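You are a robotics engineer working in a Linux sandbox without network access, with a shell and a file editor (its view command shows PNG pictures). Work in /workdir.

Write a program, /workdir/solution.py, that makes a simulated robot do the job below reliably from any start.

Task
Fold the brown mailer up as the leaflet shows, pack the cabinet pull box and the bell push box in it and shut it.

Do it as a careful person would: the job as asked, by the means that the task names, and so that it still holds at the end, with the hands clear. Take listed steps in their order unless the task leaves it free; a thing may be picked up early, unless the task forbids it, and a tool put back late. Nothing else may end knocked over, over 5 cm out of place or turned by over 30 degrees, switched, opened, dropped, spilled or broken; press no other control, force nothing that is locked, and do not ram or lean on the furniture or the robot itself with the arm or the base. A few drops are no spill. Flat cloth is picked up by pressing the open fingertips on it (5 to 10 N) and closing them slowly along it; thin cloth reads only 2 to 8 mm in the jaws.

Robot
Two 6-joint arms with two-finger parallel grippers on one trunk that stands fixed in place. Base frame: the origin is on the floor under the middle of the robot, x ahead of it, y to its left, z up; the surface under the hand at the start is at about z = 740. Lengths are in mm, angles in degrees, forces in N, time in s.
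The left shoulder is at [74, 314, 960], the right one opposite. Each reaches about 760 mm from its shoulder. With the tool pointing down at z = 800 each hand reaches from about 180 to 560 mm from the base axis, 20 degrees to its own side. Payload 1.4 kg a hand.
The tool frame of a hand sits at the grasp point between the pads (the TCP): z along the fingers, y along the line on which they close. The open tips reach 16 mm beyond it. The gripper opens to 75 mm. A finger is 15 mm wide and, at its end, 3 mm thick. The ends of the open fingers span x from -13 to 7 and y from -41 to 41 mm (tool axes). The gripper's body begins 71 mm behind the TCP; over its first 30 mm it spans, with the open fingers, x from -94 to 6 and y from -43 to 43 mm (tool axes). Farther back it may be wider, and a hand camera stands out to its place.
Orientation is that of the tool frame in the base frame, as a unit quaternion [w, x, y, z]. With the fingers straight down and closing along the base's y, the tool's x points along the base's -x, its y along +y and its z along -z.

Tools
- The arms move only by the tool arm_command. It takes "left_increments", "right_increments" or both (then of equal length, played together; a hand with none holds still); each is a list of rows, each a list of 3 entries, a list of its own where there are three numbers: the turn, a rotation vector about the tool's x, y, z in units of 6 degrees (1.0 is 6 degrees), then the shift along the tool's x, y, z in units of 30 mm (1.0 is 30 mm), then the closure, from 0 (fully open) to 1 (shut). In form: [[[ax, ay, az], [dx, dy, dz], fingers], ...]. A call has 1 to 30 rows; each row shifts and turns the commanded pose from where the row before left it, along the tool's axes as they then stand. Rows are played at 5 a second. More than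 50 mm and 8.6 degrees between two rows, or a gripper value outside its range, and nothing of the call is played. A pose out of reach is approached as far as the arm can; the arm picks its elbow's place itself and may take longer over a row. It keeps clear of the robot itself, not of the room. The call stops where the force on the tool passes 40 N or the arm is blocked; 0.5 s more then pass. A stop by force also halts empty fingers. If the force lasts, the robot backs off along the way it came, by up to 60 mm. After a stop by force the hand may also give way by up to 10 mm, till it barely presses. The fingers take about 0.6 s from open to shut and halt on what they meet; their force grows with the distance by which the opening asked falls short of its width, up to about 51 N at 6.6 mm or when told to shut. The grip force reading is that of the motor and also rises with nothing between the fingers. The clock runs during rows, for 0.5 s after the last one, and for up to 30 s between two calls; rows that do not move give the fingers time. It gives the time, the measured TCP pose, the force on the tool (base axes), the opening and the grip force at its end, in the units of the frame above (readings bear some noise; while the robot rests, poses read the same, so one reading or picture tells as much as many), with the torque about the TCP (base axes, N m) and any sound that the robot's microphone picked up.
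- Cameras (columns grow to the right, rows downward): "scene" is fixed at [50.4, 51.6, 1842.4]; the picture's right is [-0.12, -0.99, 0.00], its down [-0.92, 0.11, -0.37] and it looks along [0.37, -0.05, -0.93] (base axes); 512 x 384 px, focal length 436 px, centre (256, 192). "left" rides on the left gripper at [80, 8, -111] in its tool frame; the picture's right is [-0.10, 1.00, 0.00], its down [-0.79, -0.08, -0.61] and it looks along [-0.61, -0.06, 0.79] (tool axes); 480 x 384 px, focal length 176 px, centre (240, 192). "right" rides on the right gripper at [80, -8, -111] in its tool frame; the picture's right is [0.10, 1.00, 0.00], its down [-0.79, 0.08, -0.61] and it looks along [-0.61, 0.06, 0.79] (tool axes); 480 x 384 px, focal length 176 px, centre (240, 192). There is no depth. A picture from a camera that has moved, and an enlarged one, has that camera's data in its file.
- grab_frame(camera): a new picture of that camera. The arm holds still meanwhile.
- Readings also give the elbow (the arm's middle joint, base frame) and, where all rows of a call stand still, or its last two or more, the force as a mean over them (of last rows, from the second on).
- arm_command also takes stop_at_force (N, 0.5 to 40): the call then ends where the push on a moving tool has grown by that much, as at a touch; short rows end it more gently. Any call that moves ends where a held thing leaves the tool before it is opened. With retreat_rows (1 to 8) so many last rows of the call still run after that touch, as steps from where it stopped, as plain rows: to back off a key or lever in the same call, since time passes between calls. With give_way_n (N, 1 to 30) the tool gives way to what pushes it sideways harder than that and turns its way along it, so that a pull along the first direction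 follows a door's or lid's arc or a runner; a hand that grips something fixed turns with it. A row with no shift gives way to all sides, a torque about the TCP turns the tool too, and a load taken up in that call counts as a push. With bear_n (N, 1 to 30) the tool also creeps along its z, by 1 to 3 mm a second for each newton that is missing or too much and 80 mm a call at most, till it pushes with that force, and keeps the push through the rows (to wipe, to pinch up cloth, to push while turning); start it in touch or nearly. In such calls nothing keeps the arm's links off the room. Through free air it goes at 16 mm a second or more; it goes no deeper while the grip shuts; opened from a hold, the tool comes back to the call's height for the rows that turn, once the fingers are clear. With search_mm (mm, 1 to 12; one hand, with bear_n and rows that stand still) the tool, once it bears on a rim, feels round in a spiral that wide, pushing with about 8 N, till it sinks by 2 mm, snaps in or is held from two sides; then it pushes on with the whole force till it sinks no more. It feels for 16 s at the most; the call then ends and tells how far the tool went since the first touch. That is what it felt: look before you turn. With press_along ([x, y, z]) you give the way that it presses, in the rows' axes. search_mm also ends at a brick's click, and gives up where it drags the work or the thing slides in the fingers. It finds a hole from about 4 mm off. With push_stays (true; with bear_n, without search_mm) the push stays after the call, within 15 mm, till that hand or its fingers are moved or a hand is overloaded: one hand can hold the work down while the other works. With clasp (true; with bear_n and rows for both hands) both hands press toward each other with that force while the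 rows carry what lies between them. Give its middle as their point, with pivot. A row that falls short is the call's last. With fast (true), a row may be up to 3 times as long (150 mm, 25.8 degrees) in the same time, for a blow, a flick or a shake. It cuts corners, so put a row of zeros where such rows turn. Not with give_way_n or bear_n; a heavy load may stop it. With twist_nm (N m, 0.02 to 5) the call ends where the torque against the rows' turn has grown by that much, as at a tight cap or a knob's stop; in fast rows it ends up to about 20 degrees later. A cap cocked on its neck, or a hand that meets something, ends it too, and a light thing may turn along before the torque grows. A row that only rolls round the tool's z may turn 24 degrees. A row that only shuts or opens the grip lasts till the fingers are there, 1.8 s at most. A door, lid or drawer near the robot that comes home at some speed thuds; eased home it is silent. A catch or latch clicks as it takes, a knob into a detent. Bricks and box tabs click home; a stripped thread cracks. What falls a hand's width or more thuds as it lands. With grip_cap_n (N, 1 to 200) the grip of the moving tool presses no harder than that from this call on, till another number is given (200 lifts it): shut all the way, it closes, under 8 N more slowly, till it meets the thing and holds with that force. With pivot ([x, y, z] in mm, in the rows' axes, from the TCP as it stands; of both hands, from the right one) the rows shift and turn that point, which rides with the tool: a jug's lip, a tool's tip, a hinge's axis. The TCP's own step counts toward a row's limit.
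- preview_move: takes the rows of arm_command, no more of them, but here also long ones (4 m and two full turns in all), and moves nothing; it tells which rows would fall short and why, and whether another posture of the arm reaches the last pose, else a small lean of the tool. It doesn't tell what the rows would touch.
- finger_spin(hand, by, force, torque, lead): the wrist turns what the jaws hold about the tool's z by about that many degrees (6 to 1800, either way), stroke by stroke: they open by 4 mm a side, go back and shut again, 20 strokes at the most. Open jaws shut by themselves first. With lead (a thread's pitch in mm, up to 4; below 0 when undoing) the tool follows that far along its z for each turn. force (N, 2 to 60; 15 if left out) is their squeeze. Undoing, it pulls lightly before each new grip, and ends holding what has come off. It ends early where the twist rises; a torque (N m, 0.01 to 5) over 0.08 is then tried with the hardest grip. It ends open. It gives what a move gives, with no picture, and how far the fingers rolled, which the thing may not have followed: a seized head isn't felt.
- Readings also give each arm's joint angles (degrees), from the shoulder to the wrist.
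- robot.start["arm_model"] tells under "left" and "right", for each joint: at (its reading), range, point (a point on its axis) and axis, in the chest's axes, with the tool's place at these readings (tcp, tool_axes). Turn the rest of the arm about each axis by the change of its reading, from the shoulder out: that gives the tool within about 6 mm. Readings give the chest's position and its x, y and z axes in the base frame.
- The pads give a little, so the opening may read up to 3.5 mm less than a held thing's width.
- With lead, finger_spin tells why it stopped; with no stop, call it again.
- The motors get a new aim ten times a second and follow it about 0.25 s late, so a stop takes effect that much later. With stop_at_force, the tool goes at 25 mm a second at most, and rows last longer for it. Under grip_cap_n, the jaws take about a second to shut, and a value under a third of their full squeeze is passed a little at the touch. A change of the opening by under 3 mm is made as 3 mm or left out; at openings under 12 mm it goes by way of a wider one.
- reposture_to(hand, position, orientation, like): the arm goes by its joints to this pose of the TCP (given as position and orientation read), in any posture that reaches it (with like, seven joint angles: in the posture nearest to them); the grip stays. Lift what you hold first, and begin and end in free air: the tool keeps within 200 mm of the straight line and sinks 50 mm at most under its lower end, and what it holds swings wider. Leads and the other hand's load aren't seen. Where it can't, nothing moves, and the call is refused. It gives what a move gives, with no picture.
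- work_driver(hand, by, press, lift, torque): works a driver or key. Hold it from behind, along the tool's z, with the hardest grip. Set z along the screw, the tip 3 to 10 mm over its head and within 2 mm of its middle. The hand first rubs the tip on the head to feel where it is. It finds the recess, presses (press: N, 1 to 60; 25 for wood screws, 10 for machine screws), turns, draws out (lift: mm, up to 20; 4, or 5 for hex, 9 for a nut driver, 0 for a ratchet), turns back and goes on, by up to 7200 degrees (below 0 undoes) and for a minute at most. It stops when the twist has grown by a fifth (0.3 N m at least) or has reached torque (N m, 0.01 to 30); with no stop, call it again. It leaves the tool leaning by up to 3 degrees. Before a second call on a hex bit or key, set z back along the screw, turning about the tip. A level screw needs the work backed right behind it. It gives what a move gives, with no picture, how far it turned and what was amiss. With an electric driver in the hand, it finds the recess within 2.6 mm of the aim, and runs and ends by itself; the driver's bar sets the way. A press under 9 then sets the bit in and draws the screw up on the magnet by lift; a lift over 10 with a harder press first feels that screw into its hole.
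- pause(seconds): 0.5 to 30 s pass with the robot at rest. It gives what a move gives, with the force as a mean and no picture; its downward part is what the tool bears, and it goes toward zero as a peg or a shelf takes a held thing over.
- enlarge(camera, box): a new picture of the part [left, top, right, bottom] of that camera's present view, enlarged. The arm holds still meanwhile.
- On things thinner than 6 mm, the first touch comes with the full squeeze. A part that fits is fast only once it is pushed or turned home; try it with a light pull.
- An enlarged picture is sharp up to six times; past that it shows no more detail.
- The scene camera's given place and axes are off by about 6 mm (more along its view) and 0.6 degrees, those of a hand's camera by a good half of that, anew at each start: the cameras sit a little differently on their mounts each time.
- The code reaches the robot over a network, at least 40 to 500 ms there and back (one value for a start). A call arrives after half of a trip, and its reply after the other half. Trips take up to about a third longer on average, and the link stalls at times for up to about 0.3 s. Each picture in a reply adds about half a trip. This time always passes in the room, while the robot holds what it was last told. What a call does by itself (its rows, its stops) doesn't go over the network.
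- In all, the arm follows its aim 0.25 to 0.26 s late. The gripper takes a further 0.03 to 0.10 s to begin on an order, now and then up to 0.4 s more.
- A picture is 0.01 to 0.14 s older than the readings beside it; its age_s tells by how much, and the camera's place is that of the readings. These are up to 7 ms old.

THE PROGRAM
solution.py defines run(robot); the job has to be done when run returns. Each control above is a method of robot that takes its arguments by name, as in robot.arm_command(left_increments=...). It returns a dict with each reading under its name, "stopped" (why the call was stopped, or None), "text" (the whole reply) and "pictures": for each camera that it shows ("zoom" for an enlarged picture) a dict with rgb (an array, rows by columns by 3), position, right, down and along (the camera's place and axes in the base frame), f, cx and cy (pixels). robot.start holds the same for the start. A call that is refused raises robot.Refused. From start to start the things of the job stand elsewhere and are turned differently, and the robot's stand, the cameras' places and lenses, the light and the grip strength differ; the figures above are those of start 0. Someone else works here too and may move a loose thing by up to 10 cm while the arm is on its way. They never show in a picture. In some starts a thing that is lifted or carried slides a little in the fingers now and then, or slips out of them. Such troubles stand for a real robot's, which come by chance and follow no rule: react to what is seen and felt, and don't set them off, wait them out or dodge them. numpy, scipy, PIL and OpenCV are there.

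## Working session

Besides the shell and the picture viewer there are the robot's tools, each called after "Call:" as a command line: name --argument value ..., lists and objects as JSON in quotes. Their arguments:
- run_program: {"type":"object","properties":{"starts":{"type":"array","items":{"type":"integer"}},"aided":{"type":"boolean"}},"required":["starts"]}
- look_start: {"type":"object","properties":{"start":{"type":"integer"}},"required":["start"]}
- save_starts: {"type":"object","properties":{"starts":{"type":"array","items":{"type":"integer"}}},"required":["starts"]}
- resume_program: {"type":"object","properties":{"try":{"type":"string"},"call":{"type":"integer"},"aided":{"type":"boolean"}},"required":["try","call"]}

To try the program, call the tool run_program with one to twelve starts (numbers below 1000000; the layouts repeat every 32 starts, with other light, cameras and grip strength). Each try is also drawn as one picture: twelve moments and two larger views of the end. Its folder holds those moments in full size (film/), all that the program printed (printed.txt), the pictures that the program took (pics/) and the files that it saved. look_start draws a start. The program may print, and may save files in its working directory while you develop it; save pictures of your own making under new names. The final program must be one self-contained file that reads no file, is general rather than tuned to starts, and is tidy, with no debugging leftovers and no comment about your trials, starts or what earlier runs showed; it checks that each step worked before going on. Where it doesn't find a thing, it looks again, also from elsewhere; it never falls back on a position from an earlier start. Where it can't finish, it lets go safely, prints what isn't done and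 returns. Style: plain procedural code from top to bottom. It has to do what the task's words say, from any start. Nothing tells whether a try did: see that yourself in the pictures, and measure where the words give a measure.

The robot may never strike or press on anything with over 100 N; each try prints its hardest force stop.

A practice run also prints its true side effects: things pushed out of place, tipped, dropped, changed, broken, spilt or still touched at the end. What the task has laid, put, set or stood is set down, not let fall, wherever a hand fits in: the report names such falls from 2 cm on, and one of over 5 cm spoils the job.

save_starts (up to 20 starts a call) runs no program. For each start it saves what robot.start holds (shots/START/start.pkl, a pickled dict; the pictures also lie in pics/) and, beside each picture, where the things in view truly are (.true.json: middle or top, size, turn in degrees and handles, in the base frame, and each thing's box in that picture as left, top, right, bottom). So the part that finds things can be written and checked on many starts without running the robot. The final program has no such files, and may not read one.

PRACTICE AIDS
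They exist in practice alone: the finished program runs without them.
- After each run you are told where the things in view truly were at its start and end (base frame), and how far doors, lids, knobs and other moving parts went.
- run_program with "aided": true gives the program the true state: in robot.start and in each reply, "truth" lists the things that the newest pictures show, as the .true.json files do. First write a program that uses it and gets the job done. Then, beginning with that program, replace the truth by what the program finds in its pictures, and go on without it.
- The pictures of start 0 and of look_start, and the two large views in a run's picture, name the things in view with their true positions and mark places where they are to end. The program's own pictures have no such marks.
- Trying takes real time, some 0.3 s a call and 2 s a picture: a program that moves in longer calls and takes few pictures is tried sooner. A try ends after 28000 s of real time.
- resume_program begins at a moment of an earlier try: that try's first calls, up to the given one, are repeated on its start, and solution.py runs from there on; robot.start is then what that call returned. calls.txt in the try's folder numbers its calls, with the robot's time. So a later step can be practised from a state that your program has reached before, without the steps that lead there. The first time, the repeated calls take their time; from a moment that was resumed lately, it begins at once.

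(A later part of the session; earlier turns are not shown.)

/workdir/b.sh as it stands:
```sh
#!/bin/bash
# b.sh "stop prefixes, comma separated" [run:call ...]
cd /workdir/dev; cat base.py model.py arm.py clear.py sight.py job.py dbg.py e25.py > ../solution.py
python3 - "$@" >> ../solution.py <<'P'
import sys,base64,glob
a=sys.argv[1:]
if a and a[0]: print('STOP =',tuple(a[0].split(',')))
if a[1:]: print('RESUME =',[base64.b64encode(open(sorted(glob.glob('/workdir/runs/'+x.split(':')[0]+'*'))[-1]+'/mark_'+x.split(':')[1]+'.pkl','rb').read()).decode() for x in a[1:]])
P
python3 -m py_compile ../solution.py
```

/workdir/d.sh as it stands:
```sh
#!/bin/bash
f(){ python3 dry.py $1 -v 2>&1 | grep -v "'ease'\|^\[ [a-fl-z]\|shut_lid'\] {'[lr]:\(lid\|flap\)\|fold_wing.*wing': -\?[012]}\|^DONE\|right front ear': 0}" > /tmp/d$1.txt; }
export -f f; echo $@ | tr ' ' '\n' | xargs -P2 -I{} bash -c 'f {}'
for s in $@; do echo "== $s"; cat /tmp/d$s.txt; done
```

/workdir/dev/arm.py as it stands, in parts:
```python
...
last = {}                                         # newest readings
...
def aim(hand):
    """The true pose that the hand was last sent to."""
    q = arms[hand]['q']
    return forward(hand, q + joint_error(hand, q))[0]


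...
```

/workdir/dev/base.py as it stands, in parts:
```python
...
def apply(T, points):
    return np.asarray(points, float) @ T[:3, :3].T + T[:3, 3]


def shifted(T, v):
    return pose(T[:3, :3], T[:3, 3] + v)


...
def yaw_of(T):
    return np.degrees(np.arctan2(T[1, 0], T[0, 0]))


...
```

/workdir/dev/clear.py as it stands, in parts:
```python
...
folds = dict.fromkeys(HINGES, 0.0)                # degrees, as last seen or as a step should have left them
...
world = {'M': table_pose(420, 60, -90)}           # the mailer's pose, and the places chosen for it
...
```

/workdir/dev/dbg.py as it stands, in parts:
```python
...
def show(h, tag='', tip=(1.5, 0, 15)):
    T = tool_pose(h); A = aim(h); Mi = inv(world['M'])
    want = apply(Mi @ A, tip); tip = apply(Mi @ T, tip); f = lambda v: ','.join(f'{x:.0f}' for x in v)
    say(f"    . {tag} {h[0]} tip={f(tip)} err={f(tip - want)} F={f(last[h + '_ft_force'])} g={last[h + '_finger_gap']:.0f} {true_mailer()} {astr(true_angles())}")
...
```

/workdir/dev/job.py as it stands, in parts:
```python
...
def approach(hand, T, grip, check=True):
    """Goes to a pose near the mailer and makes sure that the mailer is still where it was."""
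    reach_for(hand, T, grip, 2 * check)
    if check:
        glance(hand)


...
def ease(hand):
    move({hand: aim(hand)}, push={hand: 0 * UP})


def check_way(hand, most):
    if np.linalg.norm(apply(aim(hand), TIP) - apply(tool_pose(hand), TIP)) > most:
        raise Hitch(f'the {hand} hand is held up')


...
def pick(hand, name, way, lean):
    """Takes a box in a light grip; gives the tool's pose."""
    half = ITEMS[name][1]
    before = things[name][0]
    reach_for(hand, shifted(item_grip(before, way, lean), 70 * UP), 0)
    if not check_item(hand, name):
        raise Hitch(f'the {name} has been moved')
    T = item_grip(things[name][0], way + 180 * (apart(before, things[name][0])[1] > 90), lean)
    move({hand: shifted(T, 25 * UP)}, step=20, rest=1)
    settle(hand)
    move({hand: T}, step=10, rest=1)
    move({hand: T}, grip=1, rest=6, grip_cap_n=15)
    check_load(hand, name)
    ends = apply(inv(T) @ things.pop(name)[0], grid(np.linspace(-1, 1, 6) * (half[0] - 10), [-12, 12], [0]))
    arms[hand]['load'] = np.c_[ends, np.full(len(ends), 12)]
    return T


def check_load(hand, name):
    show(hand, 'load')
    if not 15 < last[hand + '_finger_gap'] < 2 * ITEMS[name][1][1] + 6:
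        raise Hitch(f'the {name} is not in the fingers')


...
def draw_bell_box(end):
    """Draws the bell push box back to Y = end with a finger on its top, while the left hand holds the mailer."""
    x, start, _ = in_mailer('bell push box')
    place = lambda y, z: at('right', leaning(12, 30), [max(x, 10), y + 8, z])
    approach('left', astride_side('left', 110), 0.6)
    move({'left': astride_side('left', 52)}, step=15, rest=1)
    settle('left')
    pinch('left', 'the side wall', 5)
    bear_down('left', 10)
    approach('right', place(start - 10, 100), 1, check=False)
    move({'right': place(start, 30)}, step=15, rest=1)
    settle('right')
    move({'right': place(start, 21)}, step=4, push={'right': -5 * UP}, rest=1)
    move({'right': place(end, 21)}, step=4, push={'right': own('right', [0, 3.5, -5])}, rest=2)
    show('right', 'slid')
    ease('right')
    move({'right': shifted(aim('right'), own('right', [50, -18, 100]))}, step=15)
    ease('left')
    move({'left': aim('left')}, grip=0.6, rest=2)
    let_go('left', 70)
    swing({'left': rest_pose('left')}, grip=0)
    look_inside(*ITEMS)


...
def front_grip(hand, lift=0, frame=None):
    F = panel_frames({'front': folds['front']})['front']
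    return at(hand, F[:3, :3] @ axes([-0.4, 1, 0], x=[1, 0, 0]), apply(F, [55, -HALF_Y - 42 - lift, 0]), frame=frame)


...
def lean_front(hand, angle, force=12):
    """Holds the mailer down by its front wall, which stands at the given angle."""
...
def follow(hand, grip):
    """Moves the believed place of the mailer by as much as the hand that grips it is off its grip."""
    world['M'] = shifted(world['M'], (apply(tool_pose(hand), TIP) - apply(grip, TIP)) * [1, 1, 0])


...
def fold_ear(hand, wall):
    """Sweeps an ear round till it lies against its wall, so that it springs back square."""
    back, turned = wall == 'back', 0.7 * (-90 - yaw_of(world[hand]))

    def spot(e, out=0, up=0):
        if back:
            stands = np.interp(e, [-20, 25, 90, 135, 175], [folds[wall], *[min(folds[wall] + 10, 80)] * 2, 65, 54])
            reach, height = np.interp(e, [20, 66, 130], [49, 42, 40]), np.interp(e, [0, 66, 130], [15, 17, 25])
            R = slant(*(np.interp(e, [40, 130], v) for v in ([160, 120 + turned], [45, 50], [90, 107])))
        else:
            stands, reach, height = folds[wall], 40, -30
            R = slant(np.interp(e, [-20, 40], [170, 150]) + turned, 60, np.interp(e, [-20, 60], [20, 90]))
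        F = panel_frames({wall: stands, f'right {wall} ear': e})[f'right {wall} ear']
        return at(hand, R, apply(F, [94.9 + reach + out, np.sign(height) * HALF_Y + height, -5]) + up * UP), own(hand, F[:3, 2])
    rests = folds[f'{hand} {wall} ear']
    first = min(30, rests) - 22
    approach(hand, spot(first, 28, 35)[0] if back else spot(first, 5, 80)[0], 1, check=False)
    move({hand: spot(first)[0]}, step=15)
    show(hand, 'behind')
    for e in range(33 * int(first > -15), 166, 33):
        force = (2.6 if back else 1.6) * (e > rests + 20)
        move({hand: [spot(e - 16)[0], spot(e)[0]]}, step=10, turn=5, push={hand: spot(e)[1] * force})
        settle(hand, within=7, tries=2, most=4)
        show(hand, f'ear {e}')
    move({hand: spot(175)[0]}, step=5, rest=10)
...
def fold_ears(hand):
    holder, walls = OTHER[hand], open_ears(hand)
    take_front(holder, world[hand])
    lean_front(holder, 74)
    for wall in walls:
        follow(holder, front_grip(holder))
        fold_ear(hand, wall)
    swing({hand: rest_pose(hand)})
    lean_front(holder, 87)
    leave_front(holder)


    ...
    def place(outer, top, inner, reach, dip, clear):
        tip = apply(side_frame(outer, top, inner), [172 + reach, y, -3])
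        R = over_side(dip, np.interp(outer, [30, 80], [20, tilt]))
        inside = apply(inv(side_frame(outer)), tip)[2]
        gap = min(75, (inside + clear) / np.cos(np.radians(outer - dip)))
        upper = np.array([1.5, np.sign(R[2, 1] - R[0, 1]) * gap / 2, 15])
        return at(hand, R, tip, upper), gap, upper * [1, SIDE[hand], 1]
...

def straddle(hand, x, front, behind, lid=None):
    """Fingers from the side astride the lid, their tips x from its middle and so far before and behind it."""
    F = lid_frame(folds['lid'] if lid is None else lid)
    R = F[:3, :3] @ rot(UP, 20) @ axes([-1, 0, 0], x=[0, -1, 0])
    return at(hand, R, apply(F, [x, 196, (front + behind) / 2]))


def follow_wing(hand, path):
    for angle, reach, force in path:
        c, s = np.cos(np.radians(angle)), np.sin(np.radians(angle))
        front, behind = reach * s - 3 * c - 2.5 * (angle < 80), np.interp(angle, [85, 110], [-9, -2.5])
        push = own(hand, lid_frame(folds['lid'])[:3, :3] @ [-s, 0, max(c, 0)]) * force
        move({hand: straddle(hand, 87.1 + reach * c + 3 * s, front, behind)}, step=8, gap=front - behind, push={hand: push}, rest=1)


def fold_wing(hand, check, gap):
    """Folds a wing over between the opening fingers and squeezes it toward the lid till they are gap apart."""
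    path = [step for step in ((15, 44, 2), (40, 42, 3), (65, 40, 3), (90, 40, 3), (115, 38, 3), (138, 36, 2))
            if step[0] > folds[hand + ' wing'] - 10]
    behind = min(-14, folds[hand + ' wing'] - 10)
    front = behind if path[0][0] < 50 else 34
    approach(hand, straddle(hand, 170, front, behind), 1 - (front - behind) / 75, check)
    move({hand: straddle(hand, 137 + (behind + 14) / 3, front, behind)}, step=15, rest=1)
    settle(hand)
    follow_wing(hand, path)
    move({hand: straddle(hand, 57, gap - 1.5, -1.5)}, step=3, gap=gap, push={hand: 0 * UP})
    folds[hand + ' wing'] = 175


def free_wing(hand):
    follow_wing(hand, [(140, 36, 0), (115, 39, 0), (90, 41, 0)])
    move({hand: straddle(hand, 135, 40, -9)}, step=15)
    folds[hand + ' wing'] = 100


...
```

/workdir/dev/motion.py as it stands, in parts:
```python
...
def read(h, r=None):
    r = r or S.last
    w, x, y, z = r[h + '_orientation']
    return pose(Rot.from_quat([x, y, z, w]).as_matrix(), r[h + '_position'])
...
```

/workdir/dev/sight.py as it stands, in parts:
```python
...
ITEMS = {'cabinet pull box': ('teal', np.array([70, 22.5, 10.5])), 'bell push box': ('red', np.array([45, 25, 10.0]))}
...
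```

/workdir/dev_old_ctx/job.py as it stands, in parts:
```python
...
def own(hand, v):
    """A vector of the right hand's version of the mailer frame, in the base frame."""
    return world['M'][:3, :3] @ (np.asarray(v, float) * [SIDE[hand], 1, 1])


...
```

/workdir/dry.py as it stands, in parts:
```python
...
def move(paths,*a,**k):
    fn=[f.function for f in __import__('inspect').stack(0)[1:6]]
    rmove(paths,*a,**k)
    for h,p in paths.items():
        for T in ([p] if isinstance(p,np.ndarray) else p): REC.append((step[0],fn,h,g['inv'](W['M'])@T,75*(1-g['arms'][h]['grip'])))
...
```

```bash
cd /workdir; for s in 136 158 130 128 133 147 159; do echo "=== $s"; awk '/\[shut the lid/{p=1} p' runs/060_start$s/trace.txt | grep -v "tuck (" | sed -E 's/ F=[^ ]+//' | cut -c1-170 | head -22; done
```

```text
=== 136
[shut the lid @714 t=1332 cpu=50]
    . pinch r tip=53,-60,43 err=-2,1,1 g=3 435,-6,742,-92,0 RT=83 RW=25
    . lean r tip=54,-61,42 err=-1,0,-0 g=3 435,-6,742,-92,0 RT=83 RW=25
look #117 0.72 432,6,-90 LW=-3 RW=24
    . pinch l tip=-61,66,136 err=-4,5,1 g=0 435,-7,741,-92,0 LW=20 lid=3 RT=83
   HITCH the wing was missed
look #119 0.79 418,2,-84 LW=18 RW=26
[shut the lid @753 t=1391 cpu=52]
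    . pinch r tip=55,-63,41 err=-0,-1,-1 g=2 421,-7,742,-85,0 RT=83 RW=25
    . lean r tip=57,-65,39 err=2,-4,-3 g=2 435,-4,741,-94,0 RT=83 RW=25
look #122 0.75 432,8,-92 LW=17 RW=25
    . pinch l tip=-63,65,139 err=-6,7,5 g=0 436,-8,742,-96,0 LW=23 lid=3 RT=83
   HITCH the wing was missed
look #124 0.83 422,2,-89 LW=24 RW=26
[shut the lid @793 t=1457 cpu=54]
    . pinch r tip=54,-61,42 err=-1,0,0 g=3 428,-8,741,-90,0 RT=83 RW=25
    . lean r tip=57,-65,41 err=2,-3,-1 g=3 436,-4,741,-95,0 RT=83 RW=25
look #127 0.76 432,7,-93 LW=23 RW=25
    . pinch l tip=-61,64,141 err=-4,6,7 g=0 436,-11,742,-97,0 LW=32 lid=4 RT=83
   HITCH the wing was missed
look #129 0.81 428,-2,-92 LW=32 RW=26
[shut the lid @832 t=1521 cpu=55]
=== 158
[shut the lid @664 t=1190 cpu=40]
    . pinch r tip=56,-62,41 err=1,-1,-1 g=2 425,0,742,-89,0 RI=98 RT=82
    . lean r tip=60,-67,40 err=5,-6,-2 g=2 431,6,742,-92,0 RI=98 RT=82
look #110 0.72 439,10,-91 LW=-3
    . pinch l tip=-62,68,133 err=-5,7,-1 g=0 434,0,742,-95,0 LW=40 RI=98 RT=82
   HITCH the wing was missed
look #112 0.79 439,1,-93 LW=41
[shut the lid @707 t=1257 cpu=42]
    . pinch r tip=55,-61,42 err=0,0,-0 g=2 433,1,742,-93,0 RI=98 RT=82
    . lean r tip=59,-62,40 err=4,-1,-2 g=2 437,5,742,-93,0 RI=98 RT=82
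look #115 0.71 444,9,-92 LW=40
    . pinch l tip=-65,56,137 err=-8,-2,3 g=5 436,5,742,-92,0 LW=172 RI=98 RT=82
look #117 0.80 446,3,-90 LW=172
    . pinch r tip=65,57,208 err=0,0,1 g=2 438,2,742,-90,0 LW=172 RT=82
    . flap r tip=66,35,186 err=1,-2,-1 g=2 438,1,742,-90,0 flap=85 LW=172 RI=98 RT=82
    . wing r tip=60,55,137 err=3,-1,3 g=10 438,0,742,-90,0 flap=47 LW=172 RI=98 RT=82 RW=168
look #119 0.77 445,1,-90 flap=47 LW=172 RW=96
    . tipped l tip=-63,-0,103 err=-6,-5,-1 g=5 441,-6,741,-88,0 flap=47 LW=172 lid=54 RT=82 RW=96
look #121 0.75 452,-11,-86 flap=46 LW=103 lid=28 RW=95
[shut the lid @786 t=1393 cpu=45]
   glance right 92 188 [1.3 1.4]
    . home r tip=11,-65,54 err=6,-3,-7 g=75 444,-11,741,-85,0 LW=103 lid=91 RI=98 RT=82 RW=96
=== 130
[shut the lid @671 t=1269 cpu=42]
    . pinch r tip=55,-62,42 err=-0,-1,-0 g=2 427,0,742,-90,0 lid=-6 RW=14
    . lean r tip=59,-65,40 err=4,-4,-2 g=2 434,5,741,-93,0 lid=-6 RW=14
look #110 0.71 441,10,-92 LW=-3 lid=-6 RW=15
    . pinch l tip=-58,71,147 err=-1,3,13 g=0 434,3,742,-93,0 LW=13
   HITCH the wing was missed
look #112 0.83 443,7,-93 LW=13 RW=16
[shut the lid @712 t=1334 cpu=44]
    . pinch r tip=56,-62,42 err=1,-0,-0 g=2 436,3,742,-93,0 RW=14
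    . lean r tip=57,-62,40 err=2,-1,-2 g=2 436,3,741,-93,0 RW=14
look #115 0.68 444,7,-92 LW=13 RW=15
  >> stopped in row 4 (left hand): the held thing left the tool; the commanded pose is now the measured one
    . pinch l tip=-61,59,138 err=-4,2,3 g=6 437,1,742,-94,0 LW=172
look #117 0.86 445,3,-93 LW=177 RW=15  ## TRUE 437,1,742,-94,0 d=3 LW:172
    . pinch r tip=65,57,208 err=0,0,1 g=2 437,0,742,-93,0 LW=172 RW=14
    . flap r tip=66,34,186 err=1,-3,-0 g=2 438,-1,742,-93,0 flap=84 LW=172 lid=3 RW=14
    . wing r tip=62,56,133 err=5,0,-1 g=8 438,-1,742,-93,0 flap=47 LW=172 RW=169
look #119 0.84 446,2,-92 flap=47 LW=174 RW=94
    . tipped l tip=-58,2,99 err=-1,-4,-5 g=6 439,-8,741,-92,0 flap=47 LW=172 lid=55 RW=96
look #121 0.76 452,-9,-91 flap=45 LW=104 lid=27 RW=96
[shut the lid @800 t=1497 cpu=47]
    . home r tip=10,-65,55 err=5,-2,-6 g=75 445,-11,741,-90,0 LW=103 lid=91 RW=96
=== 128
[shut the lid @796 t=1556 cpu=72]
    . pinch r tip=54,-61,43 err=-1,0,1 g=3 446,-3,741,-92,0 RW=18
    . lean r tip=54,-64,41 err=-1,-2,-1 g=3 446,-3,742,-92,0 RW=18
look #126 0.70 437,8,-91 RW=19
    . pinch l tip=-62,70,141 err=-5,9,6 g=0 449,-12,742,-96,0 LW=30
   HITCH the wing was missed
look #128 0.82 438,-1,-94 LW=31 RW=20
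[shut the lid @837 t=1621 cpu=74]
    . pinch r tip=55,-61,41 err=0,0,-1 g=3 449,-11,741,-94,0 RW=18
    . lean r tip=57,-66,39 err=2,-4,-3 g=3 453,-5,742,-94,0 RW=18
look #131 0.70 443,6,-92 LW=30 RW=20
    . pinch l tip=-63,59,138 err=-6,0,3 g=5 453,-5,742,-94,0 LW=172
look #133 0.89 444,3,-92 LW=176 RW=19  ## TRUE 455,-8,741,-92,0 d=2 LW:172
    . pinch r tip=65,59,207 err=-0,0,0 g=2 455,-8,742,-92,0 LW=172 RW=18
    . flap r tip=66,36,186 err=1,-2,-1 g=2 455,-9,742,-92,0 flap=84 LW=172 RW=18
    . wing r tip=60,56,137 err=3,-1,2 g=10 454,-10,742,-92,0 flap=47 LW=172 RW=168
look #135 0.82 444,2,-91 flap=46 LW=173 RW=96
    . tipped l tip=-59,1,103 err=-2,-4,-2 g=5 458,-14,741,-91,0 flap=47 LW=172 lid=54 RW=96
look #137 0.76 453,-9,-88 flap=45 LW=103 lid=28 RW=96
[shut the lid @919 t=1780 cpu=77]
    . home r tip=7,-67,54 err=2,-5,-7 g=75 462,-19,741,-88,0 LW=103 lid=91 RW=96
look #140 0.88 453,-9,-87 flap=105 LW=104 lid=91 RW=96
=== 133
[shut the lid @769 t=1468 cpu=55]
    . pinch r tip=56,-63,41 err=1,-1,-1 g=2 426,-4,742,-92,0 lid=-4 RW=24
    . lean r tip=59,-65,40 err=4,-4,-2 g=2 433,1,741,-94,0 lid=-4 RW=24
look #130 0.66 442,9,-92 lid=-4 RW=25
    . pinch l tip=-57,65,144 err=0,-0,9 g=0 432,0,742,-94,0 LW=20
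   HITCH the wing was missed
look #132 0.81 441,6,-92 LW=21 RW=26
[shut the lid @807 t=1535 cpu=57]
    . pinch r tip=57,-62,41 err=2,-1,-1 g=2 432,0,742,-93,0 RW=24
    . lean r tip=59,-63,39 err=4,-1,-3 g=2 432,0,741,-93,0 RW=24
look #135 0.68 441,7,-92 LW=20 RW=25
  >> stopped in row 4 (left hand): the held thing left the tool; the commanded pose is now the measured one
    . pinch l tip=-59,57,141 err=-2,-1,7 g=7 433,-3,742,-94,0 LW=172
look #137 0.86 441,4,-93 LW=176 RW=25
    . pinch r tip=65,56,207 err=-0,-0,-0 g=2 433,-3,742,-93,0 LW=172 RW=24
    . flap r tip=66,32,185 err=1,-4,-1 g=2 434,-4,742,-93,0 flap=84 LW=172 lid=3 RW=24
    . wing r tip=62,58,134 err=5,2,-1 g=8 433,-4,741,-92,0 flap=47 LW=172 RW=169
look #139 0.77 442,4,-91 flap=46 LW=174 RW=96
    . tipped l tip=-61,-2,98 err=-4,-7,-6 g=6 425,-4,741,-90,0 flap=46 LW=172 lid=52 RW=97
look #141 0.76 438,-4,-88 flap=44 LW=104 lid=24 RW=98
[shut the lid @894 t=1703 cpu=60]
  >> stopped in row 4 (right hand): the held thing left the tool; the commanded pose is now the measured one
=== 147
[shut the lid @769 t=1422 cpu=54]
    . pinch r tip=55,-61,41 err=-0,0,-1 g=3 422,1,741,-90,0 RI=98 RT=81
    . lean r tip=56,-68,39 err=1,-6,-3 g=3 437,7,741,-92,0 RI=98 RT=81
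look #142 0.75 435,14,-91 LW=-3
    . pinch l tip=-62,64,135 err=-5,3,0 g=5 438,6,742,-93,0 LW=172 RI=98 RT=81
look #144 0.82 439,7,-90 LW=172
    . pinch r tip=65,64,208 err=0,1,1 g=2 441,2,742,-90,0 LW=172 RT=81
    . flap r tip=64,41,188 err=-1,-1,0 g=2 441,1,742,-90,0 flap=85 LW=172 RT=81
    . wing r tip=61,57,137 err=4,-2,3 g=9 439,1,742,-91,0 flap=47 LW=172 RI=98 RT=81 RW=169
look #146 0.80 438,5,-90 flap=47 LW=173 RW=99
    . tipped l tip=-58,5,100 err=-1,-1,-4 g=5 442,-8,741,-89,0 flap=47 LW=172 lid=55 RI=98 RT=81 RW=97
look #148 0.78 444,-8,-88 flap=46 LW=104 lid=28 RW=97
[shut the lid @854 t=1572 cpu=58]
    . home r tip=10,-67,55 err=5,-4,-6 g=75 444,-13,741,-88,0 LW=103 lid=91 RI=98 RT=81 RW=97
look #151 0.88 442,-8,-88 flap=106 LW=105 lid=91 RW=98
DONE
=== 159
[shut the lid @644 t=1131 cpu=39]
    . pinch r tip=55,-61,42 err=0,1,0 g=3 421,13,742,-89,0 LI=98 LT=81
    . lean r tip=55,-66,40 err=0,-4,-2 g=3 430,16,742,-91,0 LI=98 LT=81
look #107 0.70 437,14,-91 LW=-3
    . pinch l tip=-66,66,133 err=-9,5,-2 g=6 432,14,742,-93,0 LI=98 LT=81 LW=172
look #109 0.86 439,9,-93 LW=173
    . pinch r tip=65,66,209 err=0,2,2 g=2 432,13,742,-92,0 LI=98 LT=81 LW=172
    . flap r tip=65,42,186 err=0,-2,-1 g=2 434,11,742,-91,0 flap=84 LI=98 LT=81 LW=172
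    . wing r tip=61,63,137 err=4,3,2 g=8 432,10,742,-91,0 flap=46 LI=98 LT=81 LW=172 RW=170
look #111 0.81 440,6,-91 flap=46 LW=173 RW=96
    . tipped l tip=-65,7,95 err=-8,2,-9 g=6 430,5,741,-89,0 flap=46 LI=98 LT=81 LW=172 lid=55 RW=96
look #113 0.77 439,-10,-89 flap=45 LW=103 lid=27 RW=95
[shut the lid @730 t=1281 cpu=41]
    . home r tip=4,-55,75 err=-0,7,14 g=75 404,-8,741,-89,0 flap=103 LT=81 LW=103 lid=69 RW=96
look #116 0.73 407,-12,-89 flap=87 LW=103 lid=87 RW=96  ## TRUE 403,-8,741,-89,0 d=2 flap:103 lid:68
[shut the lid @769 t=1344 cpu=43]
    . home r tip=9,-70,54 err=4,-7,-7 g=75 402,-9,741,-89,0 LI=98 LT=81 LW=103 lid=91 RW=96
look #119 0.88 409,-13,-89 flap=111 LW=104 lid=91 RW=96
DONE
```

```bash
cd /workdir; grep -h "HITCH\|>>" runs/060_start*/trace.txt | sed -E 's/[0-9]+/N/g' | cut -c1-150 | sort | uniq -c | sort -rn; awk '/raise the front wall/{p=1} /raise the back/{p=0} p' runs/060_start130/trace.txt | cut -c1-170; grep -c "wing was missed" runs/05[6-9]_start*/trace.txt | grep -v ":0"
```

```text
     17   >> heard: click, click
     12   >> stopped in row N (right hand): the held thing left the tool; the commanded pose is now the measured one
     11   >> stopped in row N (left hand): the held thing left the tool; the commanded pose is now the measured one
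      8   >> right hand out of reach, approached as far as the arm can: row N (row N: the arm would meet the other arm; short by N.N mm and N.N degrees)
      7    HITCH the wing was missed
      4   >> right hand out of reach, approached as far as the arm can: row N (row N: the arm would meet the robot's body; short by N.N mm and N.N degrees)
      2    HITCH the bell push box is not in the fingers
      1   >> stopped in row N (left hand): the force on the tool passed its limit at N N (the readings are from after the stop); the commanded pose is now the
      1   >> stopped in row N (left hand): the arm was blocked; the commanded pose is now the measured one
      1   >> right hand out of reach, approached as far as the arm can: row N (row N: the arm can't take that pose from this posture; short by N.N mm and N.N 
      1    HITCH the edge of the left wing was missed
      1    HITCH the edge of the front was missed
      1    HITCH stopped in row N (left hand): the held thing left the tool; the commanded pose is now the measured one
      1    HITCH stopped in row N (left hand): the force on the tool passed its limit at N N (the readings are from after the stop); the commanded pose is now
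[raise the front wall @155 t=315 cpu=17]
    . touch l tip=-23,-97,2 err=1,-2,3 F=2,3,14 g=75 410,108,742,-59,0 
  >> stopped in row 1 (left hand): the force on the tool passed its limit at 40 N (the readings are from after the stop); the commanded pose is now the measured one
   HITCH stopped in row 1 (left hand): the force on the tool passed its limit at 40 N (the readings are from after the stop); the commanded pose is now the measured one
look #56 0.95 438,127,-59 LW=18
[raise the front wall @179 t=354 cpu=18]
    . touch l tip=-24,-97,1 err=1,-1,3 F=2,0,13 g=74 434,122,742,-60,0 
    . edge l tip=-26,-103,-1 err=-1,-8,1 F=-1,2,25 g=61 432,121,742,-60,0 
    . prised l tip=-26,-81,25 err=-1,-2,-5 F=-7,-1,17 g=61 432,121,741,-60,0 front=54
look #59 0.96 438,127,-59 front=23 LW=18
[raise the front wall @198 t=394 cpu=18]
    . under r tip=65,-118,1 err=-0,-2,-1 F=-3,-2,4 g=0 433,121,741,-60,0 front=22 LW=18
    . 25 r tip=64,-112,17 err=2,1,-2 F=-0,-2,-5 g=0 433,121,741,-60,0 front=34
    . 45 r tip=64,-104,27 err=6,-2,-7 F=-3,-4,-6 g=0 433,121,741,-60,0 front=44
    . 65 r tip=62,-77,42 err=8,9,2 F=-3,-3,-4 g=0 433,121,741,-60,0 front=78
    . 90 r tip=49,-45,57 err=-1,21,16 F=-7,-4,3 g=0 433,121,741,-60,0 front=112.5
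    . 115 r tip=51,-35,46 err=1,13,6 F=-9,-5,4 g=0 433,121,741,-60,0 front=126.0
    . 140 r tip=50,-27,38 err=0,2,5 F=-10,-7,5 g=0 433,121,741,-60,0 front=137.7 LFE=-5 RFE=-5
    . pressed r tip=51,-18,17 err=1,-4,0 F=-2,-4,17 g=0 433,121,741,-60,0 front=160.7 LFE=-77 RFE=-75
look #62 0.81 439,127,-59 front=95.3 LFE=-43 LW=18 RFE=-39
runs/056_start1/trace.txt:1
runs/058_start66/trace.txt:1
runs/058_start72/trace.txt:1
runs/058_start91/trace.txt:1
runs/059_start98/trace.txt:1
```

```bash
cd /workdir; grep -B2 -A1 "out of reach" runs/060_start*/trace.txt | sed -E 's/runs.060_start//; s/.trace.txt//; s/hand out of reach, approached as far as the arm can//' | cut -c1-165
```

```text
128-[make room for the flap @768 t=1503 cpu=71]
128-    . pinch l tip=-95,-19,51 err=-0,-1,-1 F=-4,4,0 g=9 444,-4,741,-92,0 LW=-3
128:  >> right : row 18 (row 18: the arm would meet the other arm; short by 29.0 mm and 5.0 degrees)
128-    . slid r tip=11,-1,22 err=1,4,1 F=-7,-2,7 g=0 444,-4,741,-92,0 
--
130-    . pinch l tip=-112,193,12 err=-2,1,-2 F=-4,-1,-0 g=2 433,121,741,-60,0 front=95.3 LFE=-43 LW=29 RFE=-39
130-    . upright l tip=-115,76,130 err=-1,6,-1 F=2,1,-3 g=2 433,120,741,-59,0 back=80.4 front=95.3 lid=6 RFE=-39
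130:   !! out of reach left [370. 229. 860.] 2 [ -12.   11.  139.   23.   26. -118.]
130:   !! out of reach left [360. 222. 853.] 4 [  -9.    7.  144.   16.   30. -118.]
130:   !! out of reach left [352. 215. 844.] 5 [  -6.    4.  149.    9.   35. -118.]
130-    . over l tip=-105,-39,89 err=4,1,6 F=1,1,5 g=2 433,111,741,-62,0 back=139.3 front=94.8 LBE=-7 LFE=-43 LW=-33 lid=8 RFE=-39
130:   !! out of reach left [360. 222. 852.] 4 [  -9.    7.  145.   16.   31. -118.]
130-look #65 0.74 449,124,-56 back=73 front=94.5 LFE=-43 RFE=-39
--
130-[make room for the flap @642 t=1217 cpu=41]
130-    . pinch l tip=-95,-18,52 err=0,0,-0 F=-4,4,-0 g=9 425,0,742,-90,0 LW=-4 lid=-6
130:  >> right : row 19 (row 19: the arm would meet the other arm; short by 22.0 mm and 5.0 degrees)
130-    . slid r tip=11,2,24 err=1,7,3 F=-8,-4,7 g=0 425,0,741,-90,0 
--
133-[make room for the flap @740 t=1416 cpu=54]
133-    . pinch l tip=-95,-17,52 err=-0,1,0 F=-3,2,2 g=9 425,-4,741,-92,0 LW=-3 lid=-4
133:  >> right : row 18 (row 18: the arm would meet the other arm; short by 18.0 mm and 4.0 degrees)
133-    . slid r tip=11,6,24 err=1,11,3 F=-6,-2,4 g=0 425,-4,741,-92,0 
--
135-[raise the front wall @159 t=321 cpu=17]
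135-   !! route right -12 106 8
135:  >> right : row 25 (row 25: the arm would meet the robot's body; short by 13.0 mm and 3.0 degrees)
135:  >> right : row 2 (row 2: the arm would meet the robot's body; short by 8.0 mm and 2.0 degrees)
135:  >> right : row 2 (row 2: the arm would meet the robot's body; short by 4.0 mm and 1.0 degrees)
135-    . under r tip=68,-147,2 err=0,0,0 F=0,-2,4 g=0 411,113,741,-62,0 front=23 LW=18
--
135-    . pinch l tip=-114,195,14 err=-3,3,1 F=2,3,0 g=2 413,114,741,-61,0 front=95.5 LFE=-44 LW=29 RFE=-44
135-    . upright l tip=-117,74,133 err=-3,4,3 F=0,2,-1 g=2 413,114,741,-61,0 back=80 front=95.5 lid=8 RFE=-44
135:   !! out of reach left [367. 239. 870.] 9 [ -16.   16.  132.   38.   19. -118.]
135:   !! out of reach left [356. 232. 866.] 13 [ -14.   12.  137.   33.   22. -118.]
135:   !! out of reach left [346. 225. 860.] 15 [ -12.    8.  142.   26.   26. -118.]
135:   !! out of reach left [336. 218. 853.] 15 [  -9.    4.  148.   19.   30. -118.]
135:   !! out of reach left [328. 212. 844.] 13 [  -6.    0.  153.   12.   34. -118.]
135:   !! out of reach left [319. 206. 834.] 8 [  -2.   -2.  160.    1.   39. -118.]
135-    . over l tip=-101,-46,91 err=9,-5,10 F=-1,2,7 g=2 412,96,741,-64,0 back=139.9 front=94.6 LBE=-8 LFE=-44 LW=-31 lid=7 RFE=-44
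135:   !! out of reach left [336. 218. 852.] 15 [  -9.    4.  148.   19.   30. -118.]
135:   !! out of reach left [359. 233. 867.] 13 [ -15.   13.  136.   34.   22. -118.]
135-look #59 0.75 426,115,-59 back=73 front=94.3 LFE=-44 RFE=-44
--
135-[make room for the flap @630 t=1144 cpu=44]
135-    . pinch l tip=-95,-19,51 err=-0,-1,-1 F=3,-2,0 g=9 434,-1,741,-91,0 
135:  >> right : row 18 (row 18: the arm would meet the other arm; short by 12.0 mm and 2.0 degrees)
135-    . slid r tip=9,3,24 err=-1,8,3 F=-7,-1,6 g=0 434,-1,741,-91,0 
--
136-    . pinch l tip=-111,190,15 err=-1,-2,2 F=-1,2,-0 g=2 417,169,741,-52,0 front=95.5 LFE=-44 LW=29 RFE=-44
136-    . upright l tip=-116,71,128 err=-2,1,-2 F=4,4,-3 g=2 416,169,741,-51,0 back=80.8 front=95.5 lid=6 RFE=-44
136:   !! out of reach left [332. 281. 866.] 2 [ -25.    2.  146.   29.   26. -118.]
136:   !! out of reach left [323. 272. 860.] 3 [ -22.   -3.  152.   23.   29. -118.]
136-    . over l tip=-107,-42,88 err=2,-2,4 F=-1,2,6 g=2 415,158,741,-54,0 back=140.7 front=95.1 LBE=-9 LFE=-44 LW=-33 lid=8 RFE=-44
--
136-[make room for the flap @685 t=1282 cpu=49]
136-    . pinch l tip=-95,-18,52 err=0,0,0 F=-4,4,1 g=9 432,-5,742,-92,0 LW=-3 RT=83
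136:  >> right : row 18 (row 18: the arm would meet the other arm; short by 17.0 mm and 3.0 degrees)
136-    . slid r tip=13,3,24 err=3,8,3 F=-7,-3,5 g=0 432,-5,741,-92,0 RT=83
--
147-[make room for the flap @741 t=1373 cpu=53]
147-    . pinch l tip=-96,-19,51 err=-1,-1,-1 F=3,-2,1 g=9 422,1,742,-90,0 LW=-4 RI=98 RT=81
147:  >> right : row 18 (row 18: the arm would meet the other arm; short by 16.0 mm and 3.0 degrees)
147-    . slid r tip=11,1,24 err=-1,6,3 F=-9,-4,10 g=0 422,1,741,-90,0 RI=98 RT=81
--
151-    . pinch l tip=-111,196,13 err=-1,4,-0 F=-2,1,-0 g=2 422,165,741,-53,0 front=95.5 LFE=-44 LW=29 RFE=-44
151-    . upright l tip=-115,76,131 err=-1,6,0 F=3,4,-1 g=2 421,165,741,-52,0 back=78 front=95.4 lid=8 RFE=-44
151:   !! out of reach left [342. 276. 866.] 5 [ -24.    5.  144.   30.   25. -118.]
151:   !! out of reach left [333. 268. 860.] 6 [ -21.    1.  149.   23.   28. -118.]
151:   !! out of reach left [325. 260. 853.] 5 [ -18.   -4.  154.   17.   32. -118.]
151:   !! out of reach left [317. 252. 845.] 3 [ -14.   -8.  160.    9.   37. -118.]
151-    . over l tip=-103,-42,89 err=6,-2,6 F=1,2,6 g=2 424,152,741,-55,0 back=139.8 front=94.7 LBE=-8 LFE=-44 LW=-32 lid=9 RFE=-44
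151:   !! out of reach left [324. 259. 852.] 5 [ -18.   -4.  155.   16.   33. -118.]
151:   !! out of reach left [344. 278. 867.] 4 [ -24.    6.  142.   31.   24. -118.]
151-look #69 0.79 434,173,-47 back=73 front=94.3 LFE=-45 RFE=-43
--
151-  >> heard: click, click
151-    . draw 11 r tip=97,-26,21 err=2,-8,1 F=-2,0,15 g=10 442,16,741,-94,0 front=87.8 LO=32 LW=-3 RI=100 RT=81
151:  >> right : row 1 (row 1: the arm can't take that pose from this posture; short by 0.0 mm and 4.0 degrees)
151-    . seat r tip=99,-15,68 err=4,-7,-3 F=-1,0,17 g=4 442,16,741,-94,0 LO=32 LW=-3 RI=94 RT=86 RW=23
--
158-[raise the front wall @187 t=357 cpu=17]
158-   !! route right -18 106 17
158:  >> right : row 1 (row 1: the arm would meet the robot's body; short by 4.0 mm and 1.0 degrees)
158-    . under r tip=64,-118,2 err=-1,-2,-1 F=-4,-2,3 g=0 404,128,741,-57,0 front=23 LW=20
--
158-[make room for the flap @633 t=1138 cpu=39]
158-    . pinch l tip=-96,-19,51 err=-1,-1,-1 F=-3,2,3 g=9 424,0,741,-89,0 LW=-3 RI=98 RT=82
158:  >> right : row 19 (row 19: the arm would meet the other arm; short by 13.0 mm and 3.0 degrees)
158-    . slid r tip=11,4,23 err=1,9,2 F=-5,-2,4 g=0 424,0,741,-89,0 LW=-3 RI=98 RT=82
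--
159-[make room for the flap @613 t=1081 cpu=37]
159-    . pinch l tip=-96,-17,52 err=-1,1,0 F=-3,2,0 g=9 420,13,742,-89,0 LI=100 LT=81 LW=-4
159:  >> right : row 19 (row 19: the arm would meet the other arm; short by 24.0 mm and 5.0 degrees)
159-    . slid r tip=11,2,23 err=1,7,2 F=-8,-2,6 g=0 421,13,741,-89,0 LI=100 LT=81
```

```bash
cd /workdir; grep -B4 -A7 "HITCH the bell\|HITCH stopped in row . (left hand): the held\|HITCH stopped in row .. (left hand): the held" runs/060_start*/trace.txt | sed -E 's/runs.060_start//; s/.trace.txt//; s/ F=[^ ]+//' | cut -c1-150; ls runs/060_start128 runs/060_start128/film | head -40
```

```text
133-    cabi true [383. 516. 750.] -1.0 0 in box [-509.  -64.    8.] err [-3. -1.  0.] 1
133-    bell true [ 342. -428.  750.] 180.0 0 in box [435. -91.   8.] err [-3. -3.  0.] 0
133-    . load r tip=424,-92,16 err=-14,2,9 g=26 430,0,741,-92,0 LW=-3 RW=24
133-    . load r tip=11,-10,107 err=1,0,2 g=0 430,0,741,-92,0 lid=-4 RW=24
133:   HITCH the bell push box is not in the fingers
133-look #109 0.72 439,6,-91 lid=-4 RW=25
133-[pack the bell push box @668 t=1264 cpu=50]
133-    cabi true [383. 516. 750.] -1.0 0 in box [-509.  -64.    8.] err [-3. -1.  0.] 1
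133-    bell true [ 301. -402.  750.] 178.0 0 in box [ 410. -132.    8.] err [-4. -4.  0.] 2
133-    cabi true [383. 516. 750.] -1.0 0 in box [-509.  -64.    8.] err [-3. -1.  0.] 1
133-    bell true [ 301. -402.  750.] 178.0 0 in box [ 410. -132.    8.] err [-0. -4.  0.] 0
133-    . load r tip=416,-133,5 err=2,-1,-3 g=49 430,0,741,-92,0 LW=-3 RW=24
--
136-    cabi true [422. 495. 750.] -66.0 0 in box [-280.   92.    8.] err [-2.  3.  0.] 3
136-    bell true [ 308. -223.  750.] -23.0 0 in box [428. -73.   8.] err [-1. -5.  0.] 1
136-    . load l tip=-282,92,6 err=1,1,-1 g=44 364,196,741,-88,0 
136-  >> stopped in row 15 (left hand): the held thing left the tool; the commanded pose is now the measured one
136:   HITCH stopped in row 15 (left hand): the held thing left the tool; the commanded pose is now the measured one
136-look #22 0.98 351,208,-86 
136-[set the cabinet pull box aside @60 t=119 cpu=10]
136-    cabi true [401. 537. 750.] -116.0 0 in box [-325.   73.    8.] err [ 6. -0.  0.] 2
136-    bell true [ 308. -223.  750.] -23.0 0 in box [427. -72.   8.] err [-1. -5.  0.] 1
136-   park cabinet pull box 180 0 25
136-    cabi true [401. 537. 750.] -116.0 0 in box [-325.   73.    8.] err [3. 1. 0.] 0
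136-    bell true [ 308. -223.  750.] -23.0 0 in box [427. -72.   8.] err [-1. -5.  0.] 1
--
147-   park bell push box 0 0 29
147-    cabi true [385. 513. 750.] 180.0 0 in box [329. 460.   8.] err [-5.  6.  0.] 0
147-    bell true [ 447. -344.  750.] 76.0 0 in box [ -22. -324.    8.] err [ 1. -5.  0.] 1
147-    . load r tip=-26,-328,6 err=-2,1,-2 g=0 317,-51,741,28,0 
147:   HITCH the bell push box is not in the fingers
147-look #46 0.62 313,-48,28 
147-[set the bell push box aside @112 t=227 cpu=17]
147-    cabi true [385. 513. 750.] 180.0 0 in box [328. 461.   8.] err [-5.  6.  0.] 0
147-    bell true [ 369. -373.  750.] 77.0 0 in box [-104. -313.    8.] err [ 0. -7.  0.] 0
147-   park bell push box 0 0 37
147-    cabi true [385. 513. 750.] 180.0 0 in box [328. 461.   8.] err [-5.  6.  0.] 0
147-    bell true [ 369. -373.  750.] 77.0 0 in box [-104. -313.    8.] err [ 0. -7.  0.] 1
runs/060_start128:
calls.txt
film
film.png
log.pkl
mark_108.pkl
mark_122.pkl
mark_155.pkl
mark_174.pkl
mark_193.pkl
mark_212.pkl
mark_235.pkl
mark_268.pkl
mark_296.pkl
mark_35.pkl
mark_350.pkl
mark_405.pkl
mark_445.pkl
mark_473.pkl
mark_505.pkl
mark_53.pkl
mark_584.pkl
mark_612.pkl
mark_643.pkl
mark_696.pkl
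mark_723.pkl
mark_73.pkl
mark_742.pkl
mark_768.pkl
mark_796.pkl
mark_837.pkl
mark_919.pkl
mark_94.pkl
pics
printed.txt
solution.py
trace.txt

runs/060_start128/film:
00_0s.png
```

```bash
cd /workdir; cp dev/job.py dev/job_060.py; python3 - <<'P'
import re
p='dev/job.py'; s=open(p).read()
def rep(a,b,n=1):
    global s
    assert s.count(a)==n,(a,s.count(a)); s=s.replace(a,b)
rep("""    back, turned = wall == 'back', 0.7 * (-90 - yaw_of(world[hand]))

    def spot(e, out=0, up=0):
        if back:
            stands = np.interp(e, [-20, 25, 90, 135, 175], [folds[wall], *[min(folds[wall] + 10, 80)] * 2, 65, 54])
            reach, height = np.interp(e, [20, 66, 130], [49, 42, 40]), np.interp(e, [0, 66, 130], [15, 17, 25])
""","""    back, turned = wall == 'back', 0.7 * (-90 - yaw_of(world[hand]))
    rests = folds[f'{hand} {wall} ear']

    def spot(e, out=0, up=0):
        if back:
            pushed = min(folds[wall] + (18 if rests < 10 else 4), 77)
            stands = np.interp(e, [-20, 25, 90, 135, 175], np.minimum([folds[wall], 77, 77, 65, 54], pushed))
            reach, height = np.interp(e, [20, 66, 130], [45, 41, 40]), np.interp(e, [-22, 20, 130], [27, 24, 26])
""")
rep("""    rests = folds[f'{hand} {wall} ear']
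    first = min(30, rests) - 22
    approach(hand, spot(first, 28, 35)[0]""","""    first = min(30, rests) - 22
    approach(hand, spot(first, 32, 30)[0]""")
rep("""    lean_front(holder, 74)
    for wall in walls:
        follow(holder, front_grip(holder))
        fold_ear(hand, wall)
""","""    for wall in walls:
        lean_front(holder, 90 if wall == 'back' else 74)
        fold_ear(hand, wall)
""")
rep("""def straddle(hand, x, front, behind, lid=None):""","""def straddle(hand, x, front, behind, lid=None, y=196):""")
rep("apply(F, [x, 196, (front + behind) / 2]))","apply(F, [x, y, (front + behind) / 2]))")
rep("""        move({hand: straddle(hand, 87.1 + reach * c + 3 * s, front, behind)}, step=8, gap=front - behind, push={hand: push}, rest=1)
""","""        T = straddle(hand, 87.1 + reach * c + 3 * s, front, behind, y=np.interp(angle, [50, 138], [176, 196]))
        move({hand: T}, step=8, gap=front - behind, push={hand: push}, rest=1)
        show(hand, f'wing {angle}')
""")
rep("((15, 44, 2), (40, 42, 3), (65, 40, 3),","((15, 42, 2.5), (40, 40, 3.5), (65, 39, 3.5),")
rep("""straddle(hand, 170, front, behind), 1 - (front""","""straddle(hand, 170, front, behind, y=176), 1 - (front""")
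rep("""straddle(hand, 137 + (behind + 14) / 3, front, behind)}""","""straddle(hand, 133 + (behind + 14) / 3, front, behind, y=176)}""")
rep("""    move({hand: straddle(hand, 135, 40, -9)}, step=15)""","""    move({hand: straddle(hand, 135, 40, -9, y=186)}, step=15)""")
rep("""    approach('right', place(start - 10, 100), 1, check=False)
    move({'right': place(start, 30)}, step=15, rest=1)""","""    above = shifted(place(start, 21), own('right', [45, -10, 85]))
    approach('right', above, 1, check=False)
    move({'right': place(start, 30)}, step=15, rest=1)""")
rep("""    move({'right': shifted(aim('right'), own('right', [50, -18, 100]))}, step=15)
    ease('left')""","""    move({'right': above}, step=15)
    ease('left')""")
rep("""    move({hand: T}, step=10, rest=1)
    move({hand: T}, grip=1, rest=6, grip_cap_n=15)""","""    move({hand: T}, step=10, rest=1)
    check_way(hand, 8)
    move({hand: T}, grip=1, rest=6, grip_cap_n=15)""")
rep("""    if not 15 < last[hand + '_finger_gap'] < 2 * ITEMS[name][1][1] + 6:
""","""    if np.abs(2 * ITEMS[name][1][1:] - 1 - last[hand + '_finger_gap']).min() > 4:
""")
open(p,'w').write(s)
P
grep -h "\. load" runs/0{58,59,60}_start*/trace.txt | sed -E 's/.* load (.) tip=[^ ]+ err=([^ ]+) F=[^ ]+ g=([0-9]+).*/\1 \2 \3/' | awk '{split($2,a,","); d=sqrt(a[1]^2+a[2]^2+a[3]^2); printf "%s:%d:%.0f ", $1,$3,d}' | tr ' ' '\n' | sort | uniq -c | tr '\n' ' '; ./b.sh ""; ./d.sh 8 24 10 0
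```

```text
      1 l:0:10       1 l:0:2       1 l:0:3       1 l:44:0      10 l:44:1       2 l:44:10       1 l:44:11       1 l:44:13       1 l:44:14      17 l:44:2      17 l:44:3      10 l:44:4       4 l:44:5       6 l:44:6       2 l:44:7       4 l:44:9       1 l:45:1       2 l:45:2       2 l:45:3       1 l:45:5       2 l:45:9       3 r:0:2       1 r:0:3       1 r:0:8       1 r:26:17       1 r:49:0      13 r:49:1      28 r:49:2      21 r:49:3      11 r:49:4       3 r:49:5       3 r:49:6       1 r:49:8 == 8
   places [(406.0, 182.0, -48), (430.0, 55.0, -106), (424.0, 2.0, -94)]
   park cabinet pull box 0 0 25
   park bell push box 180 0 42
   drag [406. 182.] -48 [-120.   92.] [120. -92.] 61
94   !! raise the back wall ['raise_back'] arms,plate,jl,jr [499.  -1.   1.  19.] [  -7.  -19.  174.   -1.   49. -108.] 
94   !! shut the lid ['fold_flap', 'ready_lid', 'shut_lid'] arms,plate,jl,jr [152. 101.  28.   2.]  [ 13.  37. 142. -86.  26. -89.]
94   !! shut the lid ['fold_flap', 'ready_lid', 'shut_lid'] arms,plate,jl,jr [152. 101.  28.   2.]  [ 13.  37. 142. -86.  26. -89.]
  !! shut the lid ['swing', 'approach', 'fold_wing', 'ready_lid'] {'r:face': 0}
dry ok, t= 1185.0 calls 512
== 24
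   places [(410.0, 110.0, -56), (430.0, 10.0, -90), (442.0, 10.0, -92)]
   park cabinet pull box 180 12 26
   park bell push box 180 12 32
   drag [369. 112.] -58 [-120.   92.] [135.   0.] -9
   drag [410. 110.] -56 [-120.   92.] [120. -92.] -26
   !! route right -7 106 19
dry ok, t= 1135.3 calls 499
== 10
   places [(410.0, 110.0, -56), (430.0, 10.0, -90), (442.0, 10.0, -92)]
   park cabinet pull box 180 24 21
   park bell push box 0 0 34
   drag [409.  95.] -173 [  0. -95.] [-60.  95.] 63
   drag [409. 171.] -123 [-120.  -92.] [120.  92.] 9
   drag [403. 125.] -73 [-135.    0.] [135.   0.] 14
   drag [410. 110.] -56 [-120.   92.] [120. -92.] -28
   !! route right -7 106 19
dry ok, t= 1175.3 calls 521
== 0
   places [(410.0, 110.0, -56), (430.0, 10.0, -90), (442.0, 10.0, -92)]
   park cabinet pull box 0 24 -7
   park cabinet pull box 0 12 32
   park bell push box 0 0 41
   drag [404. 121.] -69 [-135.    0.] [203.   0.] 7
   drag [410. 110.] -56 [-120.   92.] [120. -92.] -29
   !! route right -7 106 19
dry ok, t= 1163.1 calls 513
```

```bash
cd /workdir; grep -H "\. load" runs/0{58,59,60}_start*/trace.txt | sed -E 's/runs.(0..)_start([0-9]+).*load (.) tip=([^ ]+) err=([^ ]+) F=([^ ]+) g=([0-9]+).*/\1_\2 \3 \4 \5 \6 \7/' | awk '{split($4,a,","); d=sqrt(a[1]^2+a[2]^2+a[3]^2); if (d>5.5) print}'
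```

```text
058_70 l 164,-265,16 3,1,9 -0,-0,9 0
058_70 l 2,-2,102 -2,-7,-6 -4,4,-2 45
058_73 l 10,1,103 6,-4,-6 -4,4,-3 44
058_76 l 5,2,104 1,-3,-5 -4,5,-2 44
058_81 l 5,-0,100 1,-5,-9 -4,4,-2 44
058_83 l 2,3,101 -2,-3,-8 -5,5,-1 44
058_91 r 4,-7,109 -1,3,5 -6,-5,-1 49
058_94 l -533,-77,3 1,-3,-5 1,1,4 44
058_94 l 2,-2,98 -2,-7,-11 -5,4,-2 44
058_95 r -2,-13,102 -7,-2,-3 -5,-5,-2 49
058_95 l 2,1,103 -2,-4,-6 -4,4,-2 44
059_112 l 4,2,104 0,-4,-5 -4,5,-2 44
059_120 r 228,148,16 -1,-1,8 -4,-1,6 0
059_99 l -352,132,3 -0,-4,-4 -1,-1,2 44
059_99 r 8,-16,102 -2,-5,-3 -5,-5,-2 49
059_99 l 6,5,103 2,-0,-6 -4,5,-2 44
060_128 l -6,-3,101 -8,-9,-8 -2,2,-0 44
060_130 l -2,-1,101 -5,-6,-8 -1,-0,1 44
060_133 l 9,-272,4 4,1,-4 -2,0,3 44
060_133 r 424,-92,16 -14,2,9 -2,2,14 26
060_133 l 4,1,104 1,-5,-5 -3,5,-2 44
060_135 l 3,1,101 1,-4,-8 -4,5,-2 44
060_136 l 2,1,100 -0,-5,-9 -5,4,-3 44
060_158 r 5,-12,102 -5,-2,-2 -6,-5,-2 49
060_158 l 3,1,102 0,-5,-7 -6,6,-2 45
060_159 l 1,-0,103 -1,-6,-6 -5,5,-2 44
```

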